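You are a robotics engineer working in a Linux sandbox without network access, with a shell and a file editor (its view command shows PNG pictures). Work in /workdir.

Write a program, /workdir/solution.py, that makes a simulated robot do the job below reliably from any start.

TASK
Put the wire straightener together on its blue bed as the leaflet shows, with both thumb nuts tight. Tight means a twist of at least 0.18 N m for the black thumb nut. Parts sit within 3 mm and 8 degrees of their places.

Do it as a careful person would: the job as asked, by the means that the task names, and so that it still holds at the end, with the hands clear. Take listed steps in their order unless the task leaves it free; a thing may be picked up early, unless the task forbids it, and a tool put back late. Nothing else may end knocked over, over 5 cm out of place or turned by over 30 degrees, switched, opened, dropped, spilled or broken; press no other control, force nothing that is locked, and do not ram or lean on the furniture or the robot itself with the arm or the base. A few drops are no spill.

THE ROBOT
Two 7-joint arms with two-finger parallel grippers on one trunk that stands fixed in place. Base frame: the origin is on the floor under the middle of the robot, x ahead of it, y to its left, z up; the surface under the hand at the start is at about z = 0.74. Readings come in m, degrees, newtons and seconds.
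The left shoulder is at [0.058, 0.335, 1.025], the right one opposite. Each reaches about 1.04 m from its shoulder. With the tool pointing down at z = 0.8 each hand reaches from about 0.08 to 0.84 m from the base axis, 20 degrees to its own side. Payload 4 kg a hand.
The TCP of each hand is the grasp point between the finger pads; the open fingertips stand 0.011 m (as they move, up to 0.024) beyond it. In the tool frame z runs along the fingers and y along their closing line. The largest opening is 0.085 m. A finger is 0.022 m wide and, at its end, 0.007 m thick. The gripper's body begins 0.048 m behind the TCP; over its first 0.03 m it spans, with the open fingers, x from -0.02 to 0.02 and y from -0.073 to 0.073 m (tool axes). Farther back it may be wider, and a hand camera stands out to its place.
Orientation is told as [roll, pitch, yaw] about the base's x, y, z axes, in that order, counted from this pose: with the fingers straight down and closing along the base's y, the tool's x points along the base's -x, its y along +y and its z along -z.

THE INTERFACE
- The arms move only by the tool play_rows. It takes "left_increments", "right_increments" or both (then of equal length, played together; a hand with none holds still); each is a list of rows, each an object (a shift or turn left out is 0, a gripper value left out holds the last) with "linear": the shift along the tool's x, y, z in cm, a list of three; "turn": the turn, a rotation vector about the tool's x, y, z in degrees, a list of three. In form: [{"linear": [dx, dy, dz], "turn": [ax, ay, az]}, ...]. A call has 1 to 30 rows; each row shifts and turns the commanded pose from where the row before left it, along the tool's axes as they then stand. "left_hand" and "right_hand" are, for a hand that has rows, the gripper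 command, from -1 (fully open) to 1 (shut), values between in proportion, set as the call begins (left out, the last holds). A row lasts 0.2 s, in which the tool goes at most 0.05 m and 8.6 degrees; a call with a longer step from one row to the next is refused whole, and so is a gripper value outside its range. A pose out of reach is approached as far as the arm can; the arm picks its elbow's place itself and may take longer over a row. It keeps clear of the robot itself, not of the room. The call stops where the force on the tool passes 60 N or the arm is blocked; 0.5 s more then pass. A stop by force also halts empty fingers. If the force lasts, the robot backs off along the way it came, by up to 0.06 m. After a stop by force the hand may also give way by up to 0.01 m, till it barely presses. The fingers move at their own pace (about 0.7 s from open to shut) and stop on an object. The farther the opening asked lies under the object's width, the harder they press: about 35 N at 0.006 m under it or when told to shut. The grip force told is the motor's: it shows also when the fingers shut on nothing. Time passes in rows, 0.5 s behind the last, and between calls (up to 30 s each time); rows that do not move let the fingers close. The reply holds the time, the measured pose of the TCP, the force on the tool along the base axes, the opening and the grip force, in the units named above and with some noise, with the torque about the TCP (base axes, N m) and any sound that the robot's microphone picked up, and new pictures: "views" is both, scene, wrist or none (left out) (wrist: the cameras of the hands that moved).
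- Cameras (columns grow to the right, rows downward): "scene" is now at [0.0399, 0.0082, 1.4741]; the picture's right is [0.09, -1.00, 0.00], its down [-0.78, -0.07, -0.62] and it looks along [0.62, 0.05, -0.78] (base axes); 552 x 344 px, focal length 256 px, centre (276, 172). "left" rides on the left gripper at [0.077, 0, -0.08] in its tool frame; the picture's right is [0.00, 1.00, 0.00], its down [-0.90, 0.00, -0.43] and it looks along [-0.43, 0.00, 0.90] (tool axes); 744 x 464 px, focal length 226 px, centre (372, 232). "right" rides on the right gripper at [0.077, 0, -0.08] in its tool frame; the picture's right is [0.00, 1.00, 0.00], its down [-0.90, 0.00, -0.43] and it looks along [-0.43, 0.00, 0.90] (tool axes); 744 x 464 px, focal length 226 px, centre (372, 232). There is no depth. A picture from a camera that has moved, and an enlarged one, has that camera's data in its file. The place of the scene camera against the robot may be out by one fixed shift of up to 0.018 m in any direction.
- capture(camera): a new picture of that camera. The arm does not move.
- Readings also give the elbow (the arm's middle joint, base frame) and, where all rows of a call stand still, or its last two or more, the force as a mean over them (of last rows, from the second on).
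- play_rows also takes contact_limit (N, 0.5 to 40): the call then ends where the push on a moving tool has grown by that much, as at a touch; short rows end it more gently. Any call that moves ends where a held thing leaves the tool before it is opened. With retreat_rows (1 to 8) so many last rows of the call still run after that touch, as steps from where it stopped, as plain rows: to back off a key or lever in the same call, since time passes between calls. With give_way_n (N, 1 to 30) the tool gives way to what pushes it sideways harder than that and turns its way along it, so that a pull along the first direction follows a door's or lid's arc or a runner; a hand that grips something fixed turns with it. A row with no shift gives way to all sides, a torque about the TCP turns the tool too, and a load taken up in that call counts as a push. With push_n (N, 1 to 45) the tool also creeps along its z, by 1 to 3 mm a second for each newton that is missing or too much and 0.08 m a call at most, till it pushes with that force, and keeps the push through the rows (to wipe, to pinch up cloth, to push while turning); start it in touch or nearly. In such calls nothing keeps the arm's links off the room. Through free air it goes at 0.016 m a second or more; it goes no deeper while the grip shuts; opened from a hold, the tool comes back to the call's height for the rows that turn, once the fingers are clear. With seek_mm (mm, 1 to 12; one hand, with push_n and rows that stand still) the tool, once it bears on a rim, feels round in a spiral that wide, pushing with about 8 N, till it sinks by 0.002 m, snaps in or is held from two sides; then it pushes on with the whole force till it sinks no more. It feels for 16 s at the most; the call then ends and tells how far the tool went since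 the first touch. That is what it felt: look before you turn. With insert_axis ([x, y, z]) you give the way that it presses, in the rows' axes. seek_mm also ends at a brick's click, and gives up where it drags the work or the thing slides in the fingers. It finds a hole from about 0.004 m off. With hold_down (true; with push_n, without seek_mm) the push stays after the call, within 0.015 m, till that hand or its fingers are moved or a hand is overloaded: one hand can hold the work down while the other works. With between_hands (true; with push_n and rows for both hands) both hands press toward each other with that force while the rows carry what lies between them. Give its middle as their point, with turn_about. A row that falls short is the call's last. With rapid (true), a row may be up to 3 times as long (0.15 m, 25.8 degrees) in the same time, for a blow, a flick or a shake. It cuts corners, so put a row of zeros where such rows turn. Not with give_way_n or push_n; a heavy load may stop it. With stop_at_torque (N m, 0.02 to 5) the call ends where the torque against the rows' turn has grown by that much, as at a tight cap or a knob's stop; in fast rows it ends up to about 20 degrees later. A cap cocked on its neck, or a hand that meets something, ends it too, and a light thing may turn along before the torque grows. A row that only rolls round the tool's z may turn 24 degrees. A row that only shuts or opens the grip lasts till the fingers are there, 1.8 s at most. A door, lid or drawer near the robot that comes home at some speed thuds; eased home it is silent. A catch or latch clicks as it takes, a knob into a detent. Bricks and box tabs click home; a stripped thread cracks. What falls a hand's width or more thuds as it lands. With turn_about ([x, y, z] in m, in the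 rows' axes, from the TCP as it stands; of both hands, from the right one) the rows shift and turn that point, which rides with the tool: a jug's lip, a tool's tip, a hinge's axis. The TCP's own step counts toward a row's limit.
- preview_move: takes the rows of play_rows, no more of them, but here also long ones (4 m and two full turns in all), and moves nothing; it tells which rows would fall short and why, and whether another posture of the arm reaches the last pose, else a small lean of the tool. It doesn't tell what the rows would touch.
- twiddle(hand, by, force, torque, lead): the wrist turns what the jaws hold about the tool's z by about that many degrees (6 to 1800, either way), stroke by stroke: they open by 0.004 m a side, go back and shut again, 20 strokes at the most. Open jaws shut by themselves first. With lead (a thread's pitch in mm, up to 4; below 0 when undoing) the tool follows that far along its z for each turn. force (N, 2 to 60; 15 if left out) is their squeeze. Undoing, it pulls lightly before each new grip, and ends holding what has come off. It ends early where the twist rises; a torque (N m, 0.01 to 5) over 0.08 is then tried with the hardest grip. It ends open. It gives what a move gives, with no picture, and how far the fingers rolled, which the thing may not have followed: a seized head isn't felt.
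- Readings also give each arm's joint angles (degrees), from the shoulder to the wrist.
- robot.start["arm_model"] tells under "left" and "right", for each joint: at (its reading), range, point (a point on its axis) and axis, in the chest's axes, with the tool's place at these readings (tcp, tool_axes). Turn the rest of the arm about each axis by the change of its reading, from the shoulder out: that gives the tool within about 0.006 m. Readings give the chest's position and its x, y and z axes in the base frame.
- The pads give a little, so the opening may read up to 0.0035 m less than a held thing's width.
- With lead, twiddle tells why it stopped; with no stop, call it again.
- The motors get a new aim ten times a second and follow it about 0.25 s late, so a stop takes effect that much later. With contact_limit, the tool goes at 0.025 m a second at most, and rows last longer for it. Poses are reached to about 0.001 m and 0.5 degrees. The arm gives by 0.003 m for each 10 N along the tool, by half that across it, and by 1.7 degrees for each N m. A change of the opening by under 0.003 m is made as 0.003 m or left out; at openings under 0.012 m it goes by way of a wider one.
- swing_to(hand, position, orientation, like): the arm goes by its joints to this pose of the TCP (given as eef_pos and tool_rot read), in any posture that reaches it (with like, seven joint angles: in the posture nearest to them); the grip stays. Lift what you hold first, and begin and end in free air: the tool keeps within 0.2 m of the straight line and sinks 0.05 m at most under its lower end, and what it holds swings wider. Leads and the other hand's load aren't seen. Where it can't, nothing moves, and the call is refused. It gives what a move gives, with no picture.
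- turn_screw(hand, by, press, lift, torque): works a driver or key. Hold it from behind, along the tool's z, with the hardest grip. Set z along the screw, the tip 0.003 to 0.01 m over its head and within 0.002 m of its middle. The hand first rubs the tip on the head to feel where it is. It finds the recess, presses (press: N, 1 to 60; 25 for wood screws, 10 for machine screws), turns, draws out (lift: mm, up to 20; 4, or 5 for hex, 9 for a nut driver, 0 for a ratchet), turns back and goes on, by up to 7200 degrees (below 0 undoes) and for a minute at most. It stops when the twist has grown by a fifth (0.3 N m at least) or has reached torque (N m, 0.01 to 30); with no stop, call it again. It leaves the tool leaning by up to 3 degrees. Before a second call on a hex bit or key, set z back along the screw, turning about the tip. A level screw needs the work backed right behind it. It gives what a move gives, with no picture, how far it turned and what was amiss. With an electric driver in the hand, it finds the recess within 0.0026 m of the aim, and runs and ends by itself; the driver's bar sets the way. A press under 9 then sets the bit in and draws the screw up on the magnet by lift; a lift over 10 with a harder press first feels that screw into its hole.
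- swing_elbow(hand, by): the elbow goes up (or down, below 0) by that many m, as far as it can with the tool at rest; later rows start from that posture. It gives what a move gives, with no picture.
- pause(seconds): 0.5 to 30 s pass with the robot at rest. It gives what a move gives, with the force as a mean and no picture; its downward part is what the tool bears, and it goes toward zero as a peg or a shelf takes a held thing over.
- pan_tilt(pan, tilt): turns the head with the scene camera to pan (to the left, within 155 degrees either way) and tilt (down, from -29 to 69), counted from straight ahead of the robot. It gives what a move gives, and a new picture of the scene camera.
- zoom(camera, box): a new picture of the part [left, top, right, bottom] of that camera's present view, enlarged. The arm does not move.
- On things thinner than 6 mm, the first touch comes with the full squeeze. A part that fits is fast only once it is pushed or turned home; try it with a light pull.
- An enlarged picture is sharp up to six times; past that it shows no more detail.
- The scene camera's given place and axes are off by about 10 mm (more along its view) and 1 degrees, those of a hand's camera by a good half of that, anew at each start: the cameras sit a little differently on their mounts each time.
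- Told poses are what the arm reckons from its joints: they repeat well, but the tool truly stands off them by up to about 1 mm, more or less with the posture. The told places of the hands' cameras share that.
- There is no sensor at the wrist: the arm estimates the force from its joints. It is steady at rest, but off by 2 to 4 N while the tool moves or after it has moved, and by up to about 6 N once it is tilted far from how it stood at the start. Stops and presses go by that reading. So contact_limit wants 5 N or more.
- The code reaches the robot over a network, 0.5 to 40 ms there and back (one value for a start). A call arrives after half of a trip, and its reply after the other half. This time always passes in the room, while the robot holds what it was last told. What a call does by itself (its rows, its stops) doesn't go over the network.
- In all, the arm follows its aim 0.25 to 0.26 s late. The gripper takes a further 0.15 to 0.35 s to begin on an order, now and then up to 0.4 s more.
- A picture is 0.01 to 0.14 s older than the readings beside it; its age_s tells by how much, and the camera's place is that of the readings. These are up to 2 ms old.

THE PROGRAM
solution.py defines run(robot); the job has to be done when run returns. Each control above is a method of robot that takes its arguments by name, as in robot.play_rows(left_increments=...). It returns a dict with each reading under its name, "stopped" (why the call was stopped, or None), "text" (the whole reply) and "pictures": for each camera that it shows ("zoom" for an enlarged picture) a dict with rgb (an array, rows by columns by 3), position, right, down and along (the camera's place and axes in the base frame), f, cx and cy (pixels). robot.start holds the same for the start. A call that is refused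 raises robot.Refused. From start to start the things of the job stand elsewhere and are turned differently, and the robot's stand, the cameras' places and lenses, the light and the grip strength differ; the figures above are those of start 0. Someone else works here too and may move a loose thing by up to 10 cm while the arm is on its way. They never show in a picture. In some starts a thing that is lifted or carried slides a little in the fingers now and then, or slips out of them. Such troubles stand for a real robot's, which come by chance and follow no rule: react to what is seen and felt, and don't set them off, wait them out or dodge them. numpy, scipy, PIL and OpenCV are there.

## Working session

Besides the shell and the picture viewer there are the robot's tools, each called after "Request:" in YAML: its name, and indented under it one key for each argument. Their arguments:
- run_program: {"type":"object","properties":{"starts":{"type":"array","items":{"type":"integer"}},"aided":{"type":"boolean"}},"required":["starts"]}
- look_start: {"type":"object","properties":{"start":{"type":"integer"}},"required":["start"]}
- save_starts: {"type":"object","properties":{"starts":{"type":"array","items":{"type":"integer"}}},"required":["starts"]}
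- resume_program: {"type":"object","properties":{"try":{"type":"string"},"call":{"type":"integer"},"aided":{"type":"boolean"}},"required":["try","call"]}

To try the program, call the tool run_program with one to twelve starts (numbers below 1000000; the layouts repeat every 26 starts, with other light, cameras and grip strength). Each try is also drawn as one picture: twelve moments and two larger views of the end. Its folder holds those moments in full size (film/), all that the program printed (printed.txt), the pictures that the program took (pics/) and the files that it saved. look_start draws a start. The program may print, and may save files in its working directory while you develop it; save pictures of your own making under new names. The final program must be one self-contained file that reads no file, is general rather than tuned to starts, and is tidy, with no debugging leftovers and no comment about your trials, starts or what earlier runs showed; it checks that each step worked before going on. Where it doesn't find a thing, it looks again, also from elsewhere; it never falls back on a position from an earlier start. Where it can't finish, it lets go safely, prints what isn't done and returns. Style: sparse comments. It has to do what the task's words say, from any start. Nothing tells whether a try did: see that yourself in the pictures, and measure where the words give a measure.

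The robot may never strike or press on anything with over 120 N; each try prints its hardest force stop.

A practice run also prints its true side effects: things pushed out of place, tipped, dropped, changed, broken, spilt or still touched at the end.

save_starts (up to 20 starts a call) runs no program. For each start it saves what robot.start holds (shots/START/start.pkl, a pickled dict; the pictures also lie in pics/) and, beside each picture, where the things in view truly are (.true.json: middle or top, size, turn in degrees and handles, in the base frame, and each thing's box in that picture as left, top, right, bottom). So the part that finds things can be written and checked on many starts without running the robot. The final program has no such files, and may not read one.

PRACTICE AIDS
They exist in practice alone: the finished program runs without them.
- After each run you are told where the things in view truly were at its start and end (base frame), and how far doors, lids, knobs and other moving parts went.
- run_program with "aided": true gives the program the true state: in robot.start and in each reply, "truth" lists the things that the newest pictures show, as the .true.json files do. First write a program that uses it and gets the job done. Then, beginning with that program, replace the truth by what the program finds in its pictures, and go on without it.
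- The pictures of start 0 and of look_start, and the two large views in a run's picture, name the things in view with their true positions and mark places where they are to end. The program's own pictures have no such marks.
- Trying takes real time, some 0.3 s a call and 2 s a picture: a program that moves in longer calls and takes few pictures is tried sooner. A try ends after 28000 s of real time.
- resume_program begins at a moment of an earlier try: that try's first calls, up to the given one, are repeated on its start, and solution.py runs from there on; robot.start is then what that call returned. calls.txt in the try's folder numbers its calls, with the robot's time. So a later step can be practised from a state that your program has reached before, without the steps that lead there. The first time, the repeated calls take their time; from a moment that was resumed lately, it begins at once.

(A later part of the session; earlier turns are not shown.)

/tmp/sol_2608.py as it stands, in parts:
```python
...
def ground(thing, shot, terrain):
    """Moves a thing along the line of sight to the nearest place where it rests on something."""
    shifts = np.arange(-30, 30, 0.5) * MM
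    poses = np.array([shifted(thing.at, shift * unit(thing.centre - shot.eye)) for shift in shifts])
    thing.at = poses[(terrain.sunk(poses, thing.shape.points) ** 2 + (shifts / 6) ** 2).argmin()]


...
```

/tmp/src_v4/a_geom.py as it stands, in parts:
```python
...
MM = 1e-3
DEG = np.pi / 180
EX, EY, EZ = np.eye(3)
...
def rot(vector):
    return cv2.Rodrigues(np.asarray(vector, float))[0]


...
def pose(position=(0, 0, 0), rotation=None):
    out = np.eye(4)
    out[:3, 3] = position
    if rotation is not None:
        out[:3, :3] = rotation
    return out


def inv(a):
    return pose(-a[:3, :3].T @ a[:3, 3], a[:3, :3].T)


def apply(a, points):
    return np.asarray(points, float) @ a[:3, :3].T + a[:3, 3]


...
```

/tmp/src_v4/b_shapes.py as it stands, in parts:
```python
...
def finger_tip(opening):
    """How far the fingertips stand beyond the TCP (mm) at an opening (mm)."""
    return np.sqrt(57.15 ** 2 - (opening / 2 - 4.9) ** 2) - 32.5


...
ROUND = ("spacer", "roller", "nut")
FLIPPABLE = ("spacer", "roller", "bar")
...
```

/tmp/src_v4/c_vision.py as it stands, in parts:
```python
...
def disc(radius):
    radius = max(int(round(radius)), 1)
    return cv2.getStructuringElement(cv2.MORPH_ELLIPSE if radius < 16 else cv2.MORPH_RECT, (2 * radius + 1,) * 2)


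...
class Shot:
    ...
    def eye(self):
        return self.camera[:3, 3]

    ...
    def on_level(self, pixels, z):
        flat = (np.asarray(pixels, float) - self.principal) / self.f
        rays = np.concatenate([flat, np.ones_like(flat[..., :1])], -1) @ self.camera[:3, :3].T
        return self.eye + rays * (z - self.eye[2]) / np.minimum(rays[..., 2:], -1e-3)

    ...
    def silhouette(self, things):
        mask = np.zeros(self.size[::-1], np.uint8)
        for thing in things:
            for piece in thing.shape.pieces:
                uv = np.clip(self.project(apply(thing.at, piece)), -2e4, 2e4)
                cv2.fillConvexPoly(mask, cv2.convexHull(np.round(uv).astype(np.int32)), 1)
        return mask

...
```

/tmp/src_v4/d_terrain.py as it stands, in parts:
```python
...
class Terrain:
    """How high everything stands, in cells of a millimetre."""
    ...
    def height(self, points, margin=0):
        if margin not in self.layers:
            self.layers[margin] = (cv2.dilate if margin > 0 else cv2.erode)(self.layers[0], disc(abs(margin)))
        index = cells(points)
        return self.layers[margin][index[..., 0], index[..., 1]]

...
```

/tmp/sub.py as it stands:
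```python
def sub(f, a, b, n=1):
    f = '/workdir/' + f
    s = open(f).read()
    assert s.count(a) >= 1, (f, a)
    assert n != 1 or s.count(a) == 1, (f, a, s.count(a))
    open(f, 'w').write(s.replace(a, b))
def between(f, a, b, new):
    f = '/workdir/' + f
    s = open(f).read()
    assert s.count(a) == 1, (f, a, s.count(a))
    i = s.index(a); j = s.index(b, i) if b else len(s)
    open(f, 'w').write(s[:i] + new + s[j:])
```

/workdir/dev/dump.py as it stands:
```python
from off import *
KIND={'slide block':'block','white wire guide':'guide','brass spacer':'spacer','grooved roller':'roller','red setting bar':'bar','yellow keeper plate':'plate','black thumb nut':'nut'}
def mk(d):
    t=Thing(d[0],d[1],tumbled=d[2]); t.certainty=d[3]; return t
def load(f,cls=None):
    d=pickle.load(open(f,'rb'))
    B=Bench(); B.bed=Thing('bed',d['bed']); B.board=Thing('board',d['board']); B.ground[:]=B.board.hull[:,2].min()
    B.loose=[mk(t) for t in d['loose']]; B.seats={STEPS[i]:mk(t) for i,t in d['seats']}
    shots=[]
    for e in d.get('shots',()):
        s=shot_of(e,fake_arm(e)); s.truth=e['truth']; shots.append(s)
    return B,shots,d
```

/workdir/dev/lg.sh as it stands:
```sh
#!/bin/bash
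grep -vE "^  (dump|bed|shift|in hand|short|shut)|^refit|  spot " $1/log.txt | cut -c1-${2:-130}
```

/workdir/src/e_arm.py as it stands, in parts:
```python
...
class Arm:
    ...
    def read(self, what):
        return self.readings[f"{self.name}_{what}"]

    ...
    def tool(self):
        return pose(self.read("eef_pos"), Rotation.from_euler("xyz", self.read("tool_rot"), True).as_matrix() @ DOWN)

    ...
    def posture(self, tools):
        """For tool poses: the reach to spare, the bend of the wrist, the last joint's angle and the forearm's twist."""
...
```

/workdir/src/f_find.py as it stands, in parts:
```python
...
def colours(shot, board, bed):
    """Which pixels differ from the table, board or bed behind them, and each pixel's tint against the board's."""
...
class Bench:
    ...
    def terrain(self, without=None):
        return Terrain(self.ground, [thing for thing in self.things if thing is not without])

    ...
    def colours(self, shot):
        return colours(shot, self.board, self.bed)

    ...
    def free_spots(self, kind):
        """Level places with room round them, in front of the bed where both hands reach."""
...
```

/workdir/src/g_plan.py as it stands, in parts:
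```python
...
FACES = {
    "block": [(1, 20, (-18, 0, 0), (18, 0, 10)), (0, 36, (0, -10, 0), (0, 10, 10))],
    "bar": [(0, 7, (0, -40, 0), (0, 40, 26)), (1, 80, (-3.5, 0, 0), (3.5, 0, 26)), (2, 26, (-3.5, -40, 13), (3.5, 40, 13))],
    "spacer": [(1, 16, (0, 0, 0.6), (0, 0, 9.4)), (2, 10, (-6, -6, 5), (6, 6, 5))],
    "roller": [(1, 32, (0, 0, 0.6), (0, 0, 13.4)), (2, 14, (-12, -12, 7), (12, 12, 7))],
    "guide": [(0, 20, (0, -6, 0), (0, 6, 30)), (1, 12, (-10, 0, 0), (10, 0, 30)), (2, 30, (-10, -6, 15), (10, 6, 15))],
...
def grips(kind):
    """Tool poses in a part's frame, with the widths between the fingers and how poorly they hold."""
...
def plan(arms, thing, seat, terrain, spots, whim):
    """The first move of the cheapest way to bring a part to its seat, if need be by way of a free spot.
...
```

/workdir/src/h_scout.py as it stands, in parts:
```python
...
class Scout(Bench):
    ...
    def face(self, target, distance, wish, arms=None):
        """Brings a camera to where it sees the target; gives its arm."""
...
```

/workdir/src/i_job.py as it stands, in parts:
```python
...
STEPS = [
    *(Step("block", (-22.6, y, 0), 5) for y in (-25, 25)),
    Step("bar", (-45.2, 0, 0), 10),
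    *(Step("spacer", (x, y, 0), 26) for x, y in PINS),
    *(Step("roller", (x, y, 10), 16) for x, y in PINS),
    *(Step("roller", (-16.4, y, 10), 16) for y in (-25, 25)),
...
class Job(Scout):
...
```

```bash
cd /workdir && dev/lg.sh runs/028_start1 170 | sed -n '/^plate/,$p' | head -70; echo ------; dev/lg.sh runs/028_start10 170 | sed -n '/^plate/,$p' | head -60
```

```text
plate (0, 0, 26.5) t 779.8 at [800.0, -230.0, 773.0] right cost 4.58 True lean 12.0 12.0
  MISSED [0.33, -0.16, -0.59] None
  study 2 [827.0, -207.0, 764.0] plate 0.88 plate 0.88 0.07
plate (0, 0, 26.5) t 816.3 at [833.0, -227.0, 772.0] left cost inf True lean 50.0 51.0
  JOSTLE 2.24 right [865.84, -226.1, 785.75] [837.84, -226.1, 785.75]
  pushed [837.2, -226.0, 785.3] None
  study 2 [803.0, -228.0, 764.0] plate 0.93 plate 0.93 0.09
plate (0, 0, 26.5) t 848.0 at [802.0, -226.0, 773.0] right cost 4.69 True lean 12.0 12.0
  MISSED [0.5, -0.24, 0.41] None
  study 2 [827.0, -205.0, 764.0] plate 0.87 plate 0.89 0.09
plate (0, 0, 26.5) t 877.3 at [832.0, -224.0, 773.0] left cost inf True lean 50.0 51.0
  JOSTLE 2.22 right [865.08, -223.59, 785.75] [837.08, -223.59, 785.75]
  pushed [836.9, -223.2, 787.3] None
  study 2 [804.0, -225.0, 764.0] plate 0.95 plate 0.95 0.02
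plate (0, 0, 26.5) t 909.1 at [803.0, -223.0, 773.0] right cost 5.52 True lean 12.0 12.0
  MISSED [-0.52, 0.09, -1.02] None
  study 2 [828.0, -203.0, 764.0] plate 0.9 plate 0.91 0.08
plate (0, 0, 26.5) t 938.5 at [833.0, -222.0, 773.0] left cost inf True lean 50.0 51.0
  JOSTLE 2.21 right [865.42, -221.27, 785.75] [837.42, -221.27, 785.75]
  pushed [837.3, -221.1, 786.4] None
  study 2 [803.0, -225.0, 764.0] plate 0.95 plate 0.95 0.05
plate (0, 0, 26.5) t 970.2 at [802.0, -223.0, 773.0] right cost 6.01 True lean 12.0 12.0
  MISSED [0.25, 0.72, -1.6] None
  study 2 [839.0, -211.0, 764.0] plate 0.84 plate 0.84 0.09
plate (0, 0, 26.5) t 1000.5 at [832.0, -219.0, 773.0] left cost inf True lean 50.0 51.0
  JOSTLE 2.66 right [866.9, -211.39, 786.81] [842.65, -197.39, 786.81]
  pushed [843.0, -197.6, 785.6] None
  study 2 [803.0, -204.0, 764.0] plate 0.88 plate 0.89 0.05
plate (0, 0, 26.5) t 1028.1 at [809.0, -217.0, 772.0] right cost 12.2 True lean 7.0 7.0
  MISSED [0.9, 0.56, -0.91] None
  study 2 [842.0, -201.0, 764.0] plate 0.84 plate 0.84 0.07
plate (0, 0, 26.5) t 1056.3 at [837.0, -210.0, 773.0] left cost inf True lean 50.0 51.0
  JOSTLE 2.38 right [873.14, -209.13, 785.75] [845.14, -209.13, 785.75]
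  pushed [845.1, -209.2, 786.3] None
  study 2 [810.0, -212.0, 764.0] plate 0.92 plate 0.93 0.08
plate (0, 0, 26.5) t 1084.6 at [809.0, -209.0, 773.0] right cost 11.81 True lean 12.0 12.0
  MISSED [-0.82, 0.39, 0.01] None
  study 2 [840.0, -228.0, 764.0] plate 0.84 plate 0.84 0.07
plate (0, 0, 26.5) t 1119.1 at [839.0, -203.0, 773.0] left cost inf True lean 50.0 51.0
  JOSTLE 2.61 right [791.67, -226.87, 786.08] [815.91, -212.87, 786.08]
  pushed [816.4, -213.4, 786.1] None
  study 2 [865.0, -194.0, 747.0] None 0.0 None 0.0 None
  study 2 [868.0, -201.0, 747.0] None 0.0 plate 0.57 20.75
plate (0, 0, 26.5) t 1151.0 at [864.0, -203.0, 760.0] left cost inf True lean 50.0 51.0
  JOSTLE 14.96 right [852.39, -202.6, 803.82] [864.89, -224.25, 803.82]
  pushed [864.9, -225.0, 803.5] None
  blank [864.0, -203.0, 760.0]
plate (0, 0, 26.5) t 1174.6 at [888.0, -182.0, 693.0] left cost inf True lean 51.0 51.0
  JOSTLE inf None None None
plate (0, 0, 26.5) t 1179.4 at [892.0, -180.0, 690.0] left cost inf True lean 50.0 51.0
  JOSTLE inf None None None
  study 2 [865.0, -187.0, 747.0] plate 0.51 plate 0.6 21.57
plate (0, 0, 26.5) t 1215.8 at [864.0, -203.0, 762.0] left cost inf True lean 50.0 51.0
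  JOSTLE 14.67 right [897.33, -222.39, 768.11] [883.33, -198.14, 768.11]
  pushed [887.2, -201.5, 773.7] None
  study 2 [855.0, -157.0, 764.0] plate 0.4 plate 0.62 20.03
plate (0, 0, 26.5) t 1256.5 at [861.0, -182.0, 761.0] left cost inf True lean 51.0 51.0
  JOSTLE 16.83 right [798.7, -94.58, 786.81] [812.7, -118.83, 786.81]
  pushed [812.9, -119.3, 787.4] None
  blank [861.0, -182.0, 761.0]
  study 2 [857.0, -183.0, 764.0] plate 0.54 plate 0.56 0.01
plate (0, 0, 26.5) t 1289.7 at [869.0, -186.0, 735.0] left cost inf True lean 50.0 51.0
  JOSTLE inf None None None
  study 2 [855.0, -145.0, 764.0] None 0.0 None 0.0 None
  study 2 [858.0, -187.0, 764.0] None 0.0 plate 0.56 20.41
plate (0, 0, 26.5) t 1319.5 at [861.0, -184.0, 762.0] left cost inf True lean 51.0 51.0
  JOSTLE 15.32 right [809.86, -163.03, 798.57] [823.86, -187.28, 798.57]
  pushed [823.8, -187.2, 799.1] None
  study 2 [856.0, -152.0, 764.0] None 0.0 plate 0.51 18.84
  study 3 [862.0, -173.0, 758.0] plate 0.36 plate 0.59 19.06
------
plate (0, 0, 26.5) t 951.4 at [797.0, -231.0, 773.0] right cost 4.55 True lean 12.0 12.0
  MISSED [-0.43, -0.0, 0.12] None
  study 2 [824.0, -208.0, 764.0] plate 0.85 plate 0.84 0.08
  blank [792.0, -286.0, 764.0]
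  blank [832.0, -330.0, 764.0]
  blank [798.0, -219.0, 764.0]
  blank [879.0, -66.0, 746.0]
  blank [882.0, -146.0, 746.0]
  blank [879.0, -91.0, 746.0]
  blank [660.0, -204.0, 764.0]
  blank [878.0, 21.0, 746.0]
  blank [878.0, -7.0, 746.0]
  study 2 [617.0, -453.0, 761.0] nut 0.12 nut 0.15 74.47
  study 3 [632.0, -455.0, 750.0] nut 0.08 nut 0.14 67.14
  blank [614.0, -453.0, 746.0]
  blank [568.0, -509.0, 746.0]
  blank [793.0, -255.0, 764.0]
  blank [734.0, -39.0, 780.0]
  blank [650.0, 57.0, 764.0]
  blank [646.0, -41.0, 764.0]
  blank [878.0, 144.0, 746.0]
  blank [879.0, -23.0, 746.0]
  blank [655.0, 99.0, 764.0]
  blank [879.0, -48.0, 746.0]
  blank [705.0, 158.0, 780.0]
  blank [751.0, -52.0, 780.0]
  blank [751.0, -5.0, 780.0]
  blank [566.0, -527.0, 746.0]
  study 2 [723.0, -567.0, 718.0] nut 0.15 nut 0.16 72.96
  study 3 [717.0, -548.0, 733.0] nut 0.15 nut 0.13 90.02
plate (0, 0, 26.5) t 1205.0 at [828.0, -229.0, 772.0] left cost inf True lean 50.0 50.0
  JOSTLE 2.28 right [860.22, -228.14, 785.09] [832.22, -228.14, 785.09]
  pushed [832.4, -228.0, 784.7] None
  study 2 [796.0, -229.0, 764.0] plate 0.89 plate 0.89 0.01
  blank [832.0, -283.0, 764.0]
  blank [766.0, -296.0, 764.0]
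  blank [833.0, -178.0, 764.0]
  blank [880.0, -137.0, 746.0]
  blank [766.0, -260.0, 764.0]
  blank [879.0, -108.0, 746.0]
  blank [879.0, -86.0, 746.0]
  blank [766.0, -196.0, 764.0]
  blank [660.0, -200.0, 764.0]
  blank [766.0, -220.0, 764.0]
  blank [815.0, -328.0, 764.0]
  blank [777.0, -134.0, 764.0]
  blank [878.0, -47.0, 746.0]
  blank [693.0, 18.0, 780.0]
  study 2 [613.0, -455.0, 752.0] nut 0.21 nut 0.19 89.99
  study 3 [630.0, -459.0, 751.0] nut 0.15 nut 0.15 89.99
  blank [569.0, -510.0, 746.0]
  blank [800.0, -132.0, 764.0]
  blank [646.0, -27.0, 764.0]
  blank [734.0, -38.0, 780.0]
  blank [650.0, 57.0, 764.0]
  blank [655.0, 95.0, 764.0]
  blank [878.0, 140.0, 746.0]
  blank [663.0, -69.0, 764.0]
  blank [879.0, -9.0, 746.0]
  blank [751.0, -51.0, 780.0]
```

```bash
cd /workdir && dev/lg.sh runs/028_start8 170 | grep -v "seated\|blank" | head -130
```

```text
cal right [655.45, -41.0, 774.83] [-1.72, 6.16, -0.29]
cal left [654.85, -39.73, 775.47] [-3.16, -4.77, -9.09]
survey 200.9 []
block (-22.6, -25, 0) t 200.9 at [472.0, -65.0, 752.0] right cost 2.25 True lean 0.0 0.0
  study 2 [473.0, -66.0, 747.0] block 0.32 block 0.72 111.17
block (-22.6, -25, 0) t 270.4 at [467.0, -65.0, 748.0] right cost 16.54 False lean 21.0 0.0
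  down [0.13, -0.15, 0.66] None
block (-22.6, -25, 0) t 322.7 at [416.0, 10.0, 749.0] left cost 10.4 False lean 38.0 51.0
  down [-0.04, -0.45, 0.06] None
block (-22.6, -25, 0) t 376.4 at [384.0, -77.0, 752.0] right cost 1.61 True lean 0.0 0.0
  BLOCKED
block (-22.6, 25, 0) t 403.2 at [566.0, 101.0, 770.0] left cost 0.84 True lean 0.0 0.0
  GO left stopped in row 5 (left hand): the held thing left the tool; the commanded pose is now the measured one [-53.87, 95.55, 7.75] 90.52 [18.4, 49.1, -13.6, 74.9, 11.
  LOST [577.8, 79.6, 824.1]
block (-22.6, 25, 0) t 429.5 at [568.0, 97.0, 770.0] left cost 0.84 True lean 0.0 0.0
bar (-45.2, 0, 0) t 451.4 at [786.0, -95.0, 770.0] left cost 2.14 True lean 29.0 30.0
spacer (17, -50, 0) t 478.2 at [755.0, -35.0, 762.0] right cost 1.85 True lean 10.0 10.0
  SEEK [-1.06, 0.09, 0.95] [-0.8, 0.1, 2.1] ght hand): it sank and bears again, or i
spacer (17, 0, 0) t 512.5 at [675.0, 245.0, 762.0] left cost 1.55 True lean 0.0 0.0
spacer (17, 50, 0) t 544.0 at [695.0, 344.0, 762.0] left cost 0.82 True lean 0.0 0.0
  SEEK [-0.74, 0.65, -0.78] [1.6, -0.2, 0.4] ft hand): it sank and bears again, or is
roller (17, -50, 10) t 583.5 at [797.0, 84.0, 764.0] left cost 1.59 True lean 20.0 20.0
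roller (17, 0, 10) t 615.4 at [775.0, 249.0, 764.0] left cost 0.9 True lean 10.0 10.0
roller (17, 50, 10) t 644.9 at [714.0, 387.0, 764.0] left cost 0.2 True lean 0.0 0.0
roller (-16.4, -25, 10) t 676.7 at [606.0, 168.0, 764.0] left cost 0.27 True lean 0.0 0.0
roller (-16.4, 25, 10) t 699.9 at [794.0, 321.0, 764.0] left cost 2.19 True lean 9.0 10.0
  GO left stopped in row 15 (left hand): the held thing left the tool; the commanded pose is now the measured one [54.07, 117.18, 7.73] 9.66 [19.3, 51.4, 0.0, 65.2, -1.2,
  LOST [685.3, 104.3, 842.1]
roller (-16.4, 25, 10) t 723.0 at [708.0, 132.0, 764.0] left cost 1.21 True lean 0.0 0.0
guide (0, -110, 0) t 745.6 at [584.0, -334.0, 772.0] right cost 0.05 True lean 0.0 0.0
  SEEK [-2.02, 0.81, -0.91] [0.1, -0.3, 1.9] ght hand): it sank and bears again, or i
guide (0, 110, 0) t 788.5 at [459.0, -131.0, 745.0] left cost 11.65 False lean 29.0 60.0
  down [-0.35, 0.42, 0.16] None
guide (0, 110, 0) t 833.7 at [420.0, 0.0, 754.0] left cost 0.05 True lean 0.0 0.0
  REVIEW []
plate (0, 0, 26.5) t 884.9 at [749.0, -331.0, 774.0] right cost 0.28 True lean 0.0 0.0
  SEEK [-0.56, -1.02, 0.49] [0.2, 0.0, 3.1] ght hand): it sank and bears again, or i
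nut (-17, -81, 37.5) t 922.8 at [679.0, -551.0, 752.0] right cost 15.58 False lean 0.0 0.0
  study 2 [527.0, -609.0, 786.0] nut 0.11 nut 0.14 95.25
  study 3 [537.0, -610.0, 779.0] nut 0.08 nut 0.1 30.05
  study 2 [523.0, -608.0, 731.0] nut 0.09 nut 0.14 53.19
  study 3 [534.0, -604.0, 745.0] nut 0.07 nut 0.12 49.5
  study 2 [540.0, -599.0, 781.0] nut 0.17 nut 0.16 90.0
  study 3 [525.0, -602.0, 752.0] nut 0.09 nut 0.14 48.37
  study 2 [552.0, -564.0, 724.0] nut 0.1 nut 0.14 84.95
  study 3 [552.0, -567.0, 731.0] None 0.0 None 0.0 None
nut (-17, -81, 37.5) t 1218.9 at [678.0, -324.0, 765.0] right cost 0.19 True lean 0.0 0.0
  SEEK [-0.17, 1.27, 0.18] [-0.2, -0.2, 1.5] ght hand): it sank and bears again, or i
tighten right 0.0 1254.0
  nut height 0.82 6.22
  twiddle None 910.0 6 [-0.69, -0.12, -1.51] [0.7, -1.7, -0.1] -163.2 None 1326.3
  nut height 0.82 3.84
  twiddle None 910.0 6 [-0.21, 0.2, -2.34] [-0.4, -0.1, 0.8] -161.2 None 1402.5
  nut height 0.84 1.25
  twiddle the twist at the wrist rose to the torque asked for 331.0 4 [-0.54, -0.03, -0.84] [-0.6, 1.4, -0.2] -106.7 None 1446.3
  firm the twist at the wrist rose to the torque asked for 299.0 8 None 1514.4
  nut height 0.83 0.25
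  study 2 [538.0, -598.0, 782.0] nut 0.14 nut 0.15 90.0
  study 3 [526.0, -611.0, 752.0] nut 0.09 nut 0.15 106.17
  study 2 [611.0, 573.0, 743.0] nut 0.05 nut 0.14 44.33
  study 3 [629.0, 584.0, 742.0] nut 0.03 nut 0.13 103.59
  study 2 [559.0, -560.0, 749.0] None 0.0 None 0.0 None
  study 2 [567.0, -565.0, 708.0] None 0.0 None 0.0 None
  study 2 [523.0, -638.0, 762.0] None 0.0 None 0.0 None
  study 2 [562.0, -564.0, 707.0] None 0.0 None 0.0 None
  study 2 [548.0, -582.0, 786.0] nut 0.09 nut 0.11 39.01
  study 2 [648.0, -633.0, 736.0] nut 0.13 nut 0.13 90.0
  study 3 [633.0, -613.0, 744.0] nut 0.13 nut 0.14 73.44
  study 2 [557.0, -563.0, 713.0] None 0.0 None 0.0 None
  study 2 [519.0, -615.0, 712.0] None 0.0 None 0.0 None
  study 2 [385.0, 575.0, 736.0] nut 0.08 nut 0.22 106.63
  study 3 [391.0, 580.0, 731.0] nut 0.05 nut 0.13 90.43
END 2232.8 293 pending 1
```

View /workdir/runs/028_start8/film.png

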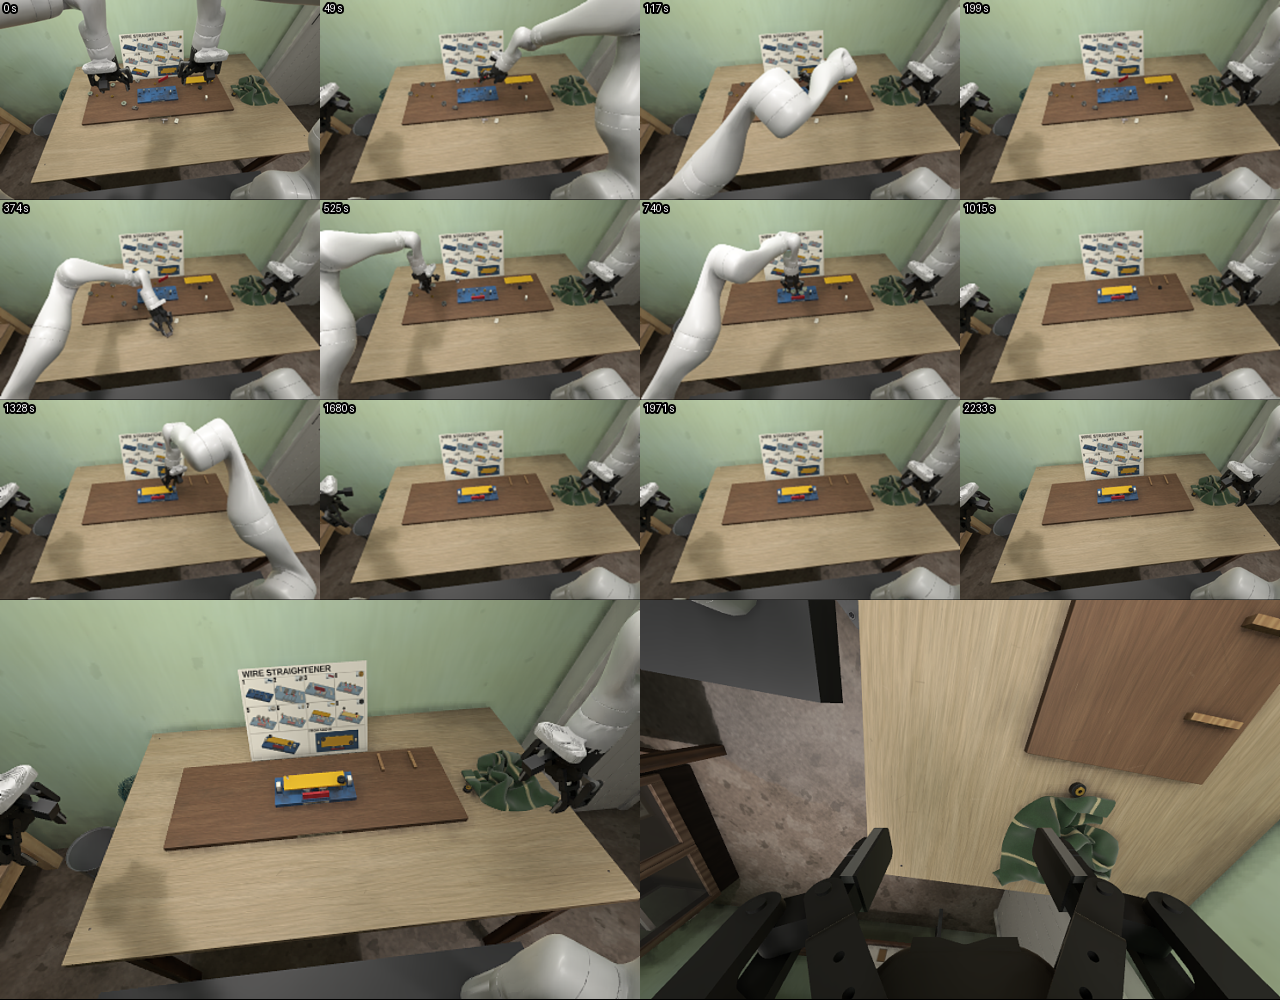

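```bash
cd /workdir && grep -v "dump\|  spot" runs/028_start1/log.txt | sed -n '/^plate/,$p' | head -24 | cut -c1-150; grep -n "" runs/028_start1/calls.txt | awk -F'[ :]+' '{print}' | sed -n '1,3p'; grep -n " 7[89][0-9]\.\| 80[0-9]\." runs/028_start1/calls.txt | head -20; grep -v "dump" runs/028_start8/log.txt | grep -n "nut" | head -12
```

```text
plate (0, 0, 26.5) t 779.8 at [800.0, -230.0, 773.0] right cost 4.58 True lean 12.0 12.0
refit plate 0.94 2.0
  shift [0.69, -0.42, -0.0] 0.02 gap 6.0
  shut [0.33, -0.16, -0.59] 0.0 56 [-1.8, 0.3, 3.8] 35.3
  MISSED [0.33, -0.16, -0.59] None
  study 2 [827.0, -207.0, 764.0] plate 0.88 plate 0.88 0.07
plate (0, 0, 26.5) t 816.3 at [833.0, -227.0, 772.0] left cost inf True lean 50.0 51.0
  JOSTLE 2.24 right [865.84, -226.1, 785.75] [837.84, -226.1, 785.75]
  pushed [837.2, -226.0, 785.3] None
  study 2 [803.0, -228.0, 764.0] plate 0.93 plate 0.93 0.09
plate (0, 0, 26.5) t 848.0 at [802.0, -226.0, 773.0] right cost 4.69 True lean 12.0 12.0
refit plate 0.94 2.0
  shift [0.03, 0.28, 0.12] 0.07 gap 6.0
  shut [0.5, -0.24, 0.41] 0.0 56 [-0.4, 0.4, 0.3] 35.4
  MISSED [0.5, -0.24, 0.41] None
  study 2 [827.0, -205.0, 764.0] plate 0.87 plate 0.89 0.09
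plate (0, 0, 26.5) t 877.3 at [832.0, -224.0, 773.0] left cost inf True lean 50.0 51.0
  JOSTLE 2.22 right [865.08, -223.59, 785.75] [837.08, -223.59, 785.75]
  pushed [836.9, -223.2, 787.3] None
  study 2 [804.0, -225.0, 764.0] plate 0.95 plate 0.95 0.02
plate (0, 0, 26.5) t 909.1 at [803.0, -223.0, 773.0] right cost 5.52 True lean 12.0 12.0
refit plate 0.94 2.0
  shift [-0.45, -0.02, 0.13] 0.02 gap 6.0
  shut [-0.52, 0.09, -1.02] 0.0 56 [-4.3, -0.9, 7.0] 34.2
1:1 3.5 s play_rows
2:2 5.3 s play_rows
3:3 5.3 s capture
340:340 788.0 s play_rows
341:341 790.1 s play_rows
342:342 790.1 s zoom
343:343 791.8 s play_rows
344:344 793.9 s play_rows
345:345 795.0 s play_rows
346:346 796.6 s play_rows
347:347 798.1 s play_rows
348:348 799.2 s play_rows
349:349 800.3 s play_rows
350:350 801.6 s play_rows
351:351 801.6 s zoom
352:352 806.1 s play_rows
353:353 806.1 s zoom
4:  spot [679.0, -325.0, 765.0] nut 0.74 0.43
18:  spot [631.0, 585.0, 747.0] nut 0.22 0.08
21:  spot [687.0, -547.0, 747.0] nut 0.52 0.03
215:nut (-17, -81, 37.5) t 922.8 at [679.0, -551.0, 752.0] right cost 15.58 False lean 0.0 0.0
216:refit nut 0.02 0.16
218:  spot [539.0, -584.0, 747.0] nut 0.05 0.01
220:  study 2 [527.0, -609.0, 786.0] nut 0.11 nut 0.14 95.25
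221:  study 3 [537.0, -610.0, 779.0] nut 0.08 nut 0.1 30.05
223:  spot [684.0, -543.0, 747.0] nut 0.24 0.38
224:  spot [523.0, -616.0, 747.0] nut 0.15 0.04
225:  spot [733.0, -624.0, 747.0] nut 0.13 0.31
227:  spot [517.0, -660.0, 747.0] nut 0.12 0.03
```

```bash
cd /workdir && cat > /tmp/v7.py <<'EOF'
from dump import *
st=pickle.load(open('/workdir/shots/1/start.pkl','rb'))
J=Job(types.SimpleNamespace(start=st))
f=sorted(glob.glob('/workdir/runs/028_start1/d*_hand.pk'))[-1]; print(f)
B,_,d=load(f); B.ground=np.load('/workdir/runs/028_start1/ground.npz')['ground']
t=[t for t in B.loose if t.kind=='plate'][0]
seat=B.bed.at@pose(np.array(STEPS[13].place)*MM)
m=plan(J.arms,t,seat,B.terrain(t),B.free_spots('plate'),0); print(m.cost,m.final)
g=inv(t.at)@m.pick.tool; print(np.round(g,3))
for s in (-1,1):
    print([np.round(apply(g,np.array([x,s*28,finger_tip(56)])*MM)/MM,1) for x in (-11,11)])
print(np.array(m.pick.arm.posture(m.pick.tool[None])).ravel())
EOF
/tmp/py /tmp/v7.py; ls runs/028_start8/d*_spots.pk | head -12;  ls runs/028_start8/d*_study.pk | head; grep -n "dump" runs/028_start8/log.txt | sed -n 1,45p | tr '\n' ' '
```

```text
/workdir/runs/028_start1/d020_hand.pk
4.918148160215164 True
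[[-0.021  0.993  0.12  -0.002]
 [ 0.985 -0.     0.174 -0.004]
 [ 0.172  0.122 -0.977  0.023]
 [ 0.     0.     0.     1.   ]]
[array([-27.7, -11. ,  -1.3]), array([-28.1,  10.7,   2.5])]
[array([ 27.9, -11. ,   5.5]), array([27.4, 10.7,  9.3])]
[0.02976032 1.2187181  1.44536057 0.27107688]
runs/028_start8/d001_spots.pk
runs/028_start8/d002_spots.pk
runs/028_start8/d003_spots.pk
runs/028_start8/d004_spots.pk
runs/028_start8/d009_spots.pk
runs/028_start8/d019_spots.pk
runs/028_start8/d025_spots.pk
runs/028_start8/d026_spots.pk
runs/028_start8/d027_spots.pk
runs/028_start8/d030_spots.pk
runs/028_start8/d031_spots.pk
runs/028_start8/d032_spots.pk
runs/028_start8/d005_study.pk
runs/028_start8/d028_study.pk
runs/028_start8/d029_study.pk
runs/028_start8/d041_study.pk
runs/028_start8/d042_study.pk
runs/028_start8/d045_study.pk
runs/028_start8/d046_study.pk
runs/028_start8/d059_study.pk
runs/028_start8/d060_study.pk
runs/028_start8/d087_study.pk
3:  dump 1 spots 14:  dump 2 spots 21:  dump 3 spots 28:  dump 4 spots 29:  dump 5 study 35:  dump 6 hand 43:  dump 7 hand 51:  dump 8 hand 64:  dump 9 spots 70:  dump 10 hand 80:  dump 11 hand 90:  dump 12 hand 101:  dump 13 hand 111:  dump 14 hand 122:  dump 15 hand 132:  dump 16 hand 142:  dump 17 hand 152:  dump 18 hand 164:  dump 19 spots 170:  dump 20 hand 180:  dump 21 hand 195:  dump 22 hand 203:  dump 23 hand 232:  dump 24 hand 241:  dump 25 spots 243:  dump 26 spots 246:  dump 27 spots 247:  dump 28 study 249:  dump 29 study 251:  dump 30 spots 253:  dump 31 spots 259:  dump 32 spots 260:  dump 33 spots 263:  dump 34 spots 265:  dump 35 spots 267:  dump 36 spots 269:  dump 37 spots 271:  dump 38 spots 273:  dump 39 spots 275:  dump 40 spots 276:  dump 41 study 278:  dump 42 study 280:  dump 43 spots 282:  dump 44 spots 283:  dump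 45 study 
```

```bash
cd /workdir && cat > /tmp/ed.py <<'EOF'
exec(open('/tmp/sub.py').read())
between('src/g_plan.py','def grips_on(','@functools.cache\ndef grips(','''def stances(kind, axis):
    """The tool's axes and sideways offsets (mm) for grips that close along one of a part's axes."""
    closing, ahead = np.eye(3)[axis], EX if axis == 2 else -EZ
    pitches = np.add.outer((-90, 0, 90, 180), (0, 10, 20, 30, 39, 51, 60, 70, 80)).ravel()
    pitches = [0] if kind in ROUND and axis == 2 else pitches[pitches < 90] if kind in FLIPPABLE else pitches
    sideways = (0, -18, 18, -34, 34) if kind == "plate" else (0, -3.7, 3.7, -6, 6, -9, 9)
    for sign, pitch, aside in itertools.product((1, -1) if kind == "block" else (1,), pitches, sideways):
        z = rot(closing * pitch * DEG) @ ahead
        may_skew = kind not in ROUND and abs(pitch) <= 30 and (aside == 0 or kind == "plate")
        for skew in (0, -7, 7) if may_skew else (0,):
            axes = rot(np.cross(closing, ahead) * skew * DEG) @ np.c_[np.cross(sign * closing, z), sign * closing, z]
            yield axes, aside, 2 * (skew != 0) + 0.2 * (aside != 0)


def grips_on(kind, axis, width, low, high):
    """Each grip on a pair of faces, rated by the pad that covers less of its face."""
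    middle = np.add(low, high) / 2
    patch = np.array(list(itertools.product(*(np.linspace(a, b, int(min((b - a) / 0.4, 40)) + 1) for a, b in zip(low, high)))))
    faces = [patch - middle + side * width / 2 * np.eye(3)[axis] for side in (-1, 1)]
    for (axes, aside, cost), depth in itertools.product(stances(kind, axis), (*range(-4, 6), 6, 8, 10)):
        on_pads = [face @ axes - (aside, 0, depth) for face in faces]
        held = min((p[(np.abs(p[:, 0]) < 10.3) & (p[:, 2] < -0.5)] for p in on_pads), key=len)[:, ::2]
        spread = np.ptp(held, axis=0) if len(held) else np.zeros(2)
        if np.linalg.norm(spread) >= 2.3 and (spread[1] >= 2 or axis == 2 or kind in ROUND):
            along, deep = held.mean(0)
            cost += (5 / np.linalg.norm(spread)) ** 3 + (2 / (0.5 - deep)) ** 2 + ((along + aside) / 22) ** 2
            yield pose((middle + axes @ (aside, 0, depth - finger_tip(width))) * MM, axes), width, cost


''')
EOF
python3 /tmp/ed.py; ./build.sh; cat > /tmp/v8.py <<'EOF'
from dump import *
import time
for k in FACES: 
    t0=time.time(); print(k,len(grips(k)[0]),round(time.time()-t0,1))
st=pickle.load(open('/workdir/shots/1/start.pkl','rb'))
J=Job(types.SimpleNamespace(start=st))
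f=sorted(glob.glob('/workdir/runs/028_start1/d*_hand.pk'))[-1]; print(f)
B,_,d=load(f); B.ground=np.load('/workdir/runs/028_start1/ground.npz')['ground']
t=[t for t in B.loose if t.kind=='plate'][0]
seat=B.bed.at@pose(np.array(STEPS[13].place)*MM)
m=plan(J.arms,t,seat,B.terrain(t),B.free_spots('plate'),0); print(m.cost,m.final,m.pick.gap,m.put.gap)
g=inv(t.at)@m.pick.tool; print(np.round(g,3))
for s in (-1,1):
    print([np.round(apply(g,np.array([x,s*28,finger_tip(56)])*MM)/MM,1) for x in (-11,11)])
print(np.array(m.pick.arm.posture(m.pick.tool[None])).ravel())
ims=[]
for n in ('003','025','026','030'):
    B,shots,d=load(glob.glob(f'/workdir/runs/028_start8/d{n}_spots.pk')[0]); B.ground=np.load('/workdir/runs/028_start8/ground.npz')['ground']
    s=shots[0]; table=B.ground.min()
    behind = s.on_level(np.dstack(np.indices(s.size[::-1])[::-1]), table)
    mound = (Terrain(B.ground).height(behind) > table + MM) & (s.silhouette([B.board]) == 0)
    im=s.rgb.copy(); e=mound^cv2.erode(mound.astype(np.uint8),disc(1)).astype(bool); im[e]=(255,0,0)
    ims.append(im)
import PIL.Image as I
I.fromarray(np.vstack([np.hstack(ims[:2]),np.hstack(ims[2:4])])).save('/tmp/m1.png')
EOF
/tmp/py /tmp/v8.py
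```

```text
block 13548 5.3
bar 3797 1.7
spacer 1247 0.3
roller 1379 0.6
guide 10356 4.2
plate 1146 0.8
nut 2557 1.0
/workdir/runs/028_start1/d020_hand.pk
inf True 0.0 0.0
[[-0.     1.     0.     0.   ]
 [ 0.629 -0.    -0.777  0.018]
 [-0.777 -0.    -0.629  0.018]
 [ 0.     0.     0.     1.   ]]
[array([-28. ,  -3.8,  14.1]), array([-28.,  10.,  -3.])]
[array([28. , -3.8, 14.1]), array([28., 10., -3.])]
[-0.06474704  1.24031089 -1.75758917  0.64492844]
```

View /tmp/m1.png

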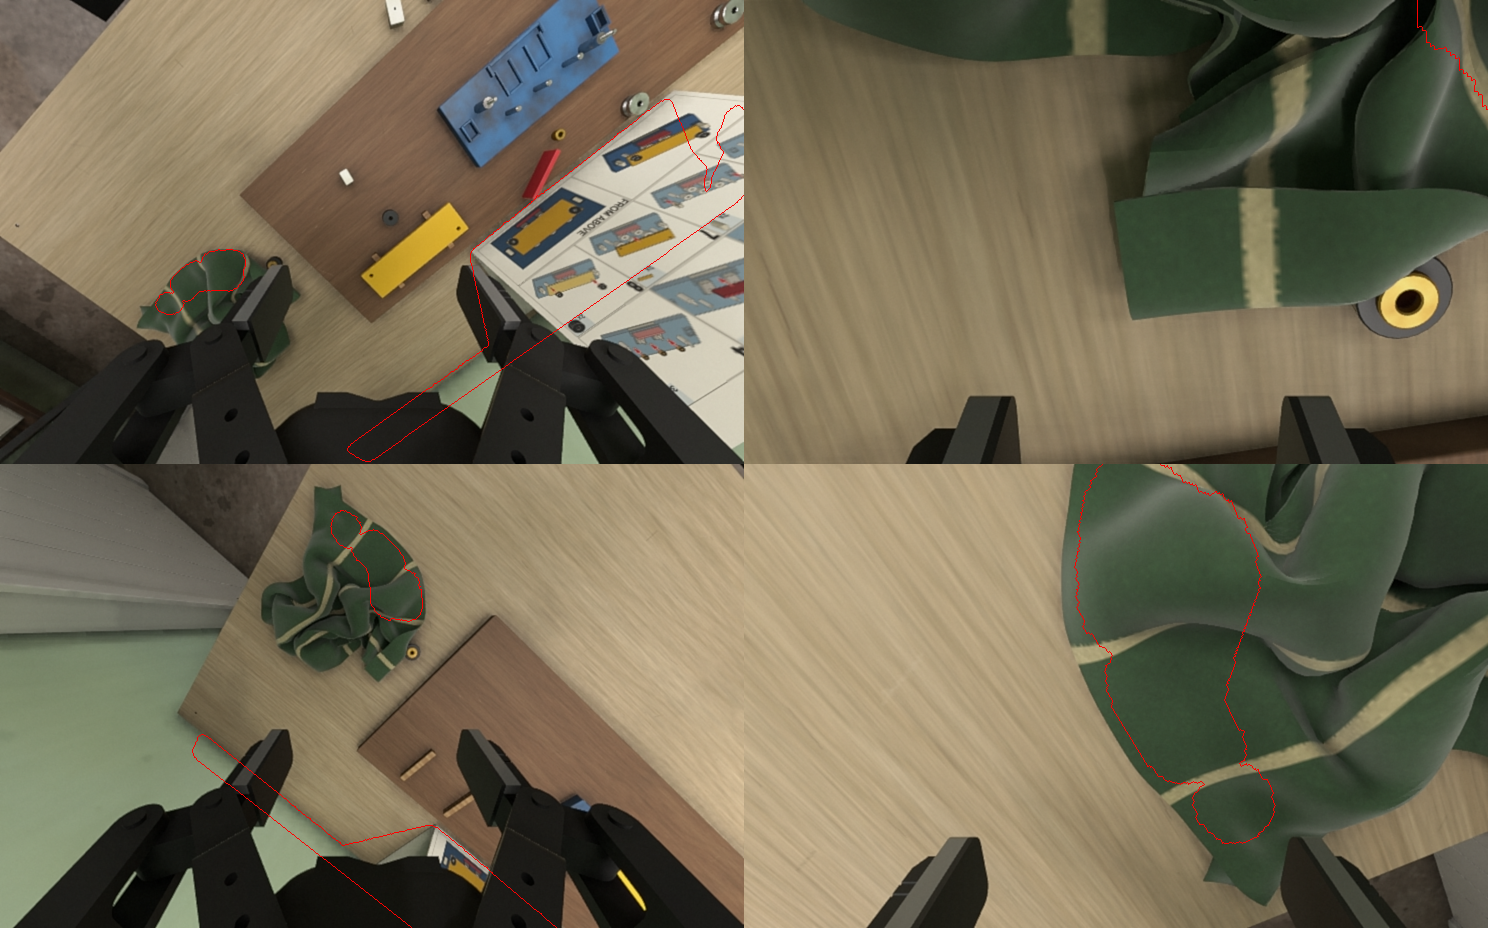

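```bash
cd /workdir && cat > /tmp/v9.py <<'EOF'
from dump import *
ims=[]
fs=[f'/workdir/runs/028_start8/d{n}_spots.pk' for n in ('003','025','026')]+['/workdir/runs/028_start10/d003_spots.pk','/workdir/runs/028_start9/d003_spots.pk','/workdir/runs/028_start1/d003_spots.pk']
for f in fs:
    B,shots,d=load(f); s=shots[0]
    fo,t=B.colours(s)
    g=np.clip((t[...,1]+0.1)/0.6,0,1)
    v=cv2.applyColorMap((g*255).astype(np.uint8),cv2.COLORMAP_TURBO)[...,::-1]
    w=cv2.applyColorMap((np.clip((t[...,0]+0.9)/1.2,0,1)*255).astype(np.uint8),cv2.COLORMAP_TURBO)[...,::-1]
    ims.append(cv2.resize(np.hstack([s.rgb,v,w]),None,fx=0.65,fy=0.65,interpolation=cv2.INTER_AREA))
import PIL.Image as I
I.fromarray(np.vstack(ims)).save('/tmp/m1.png')
EOF
/tmp/py /tmp/v9.py
```

```text
(no output)
```

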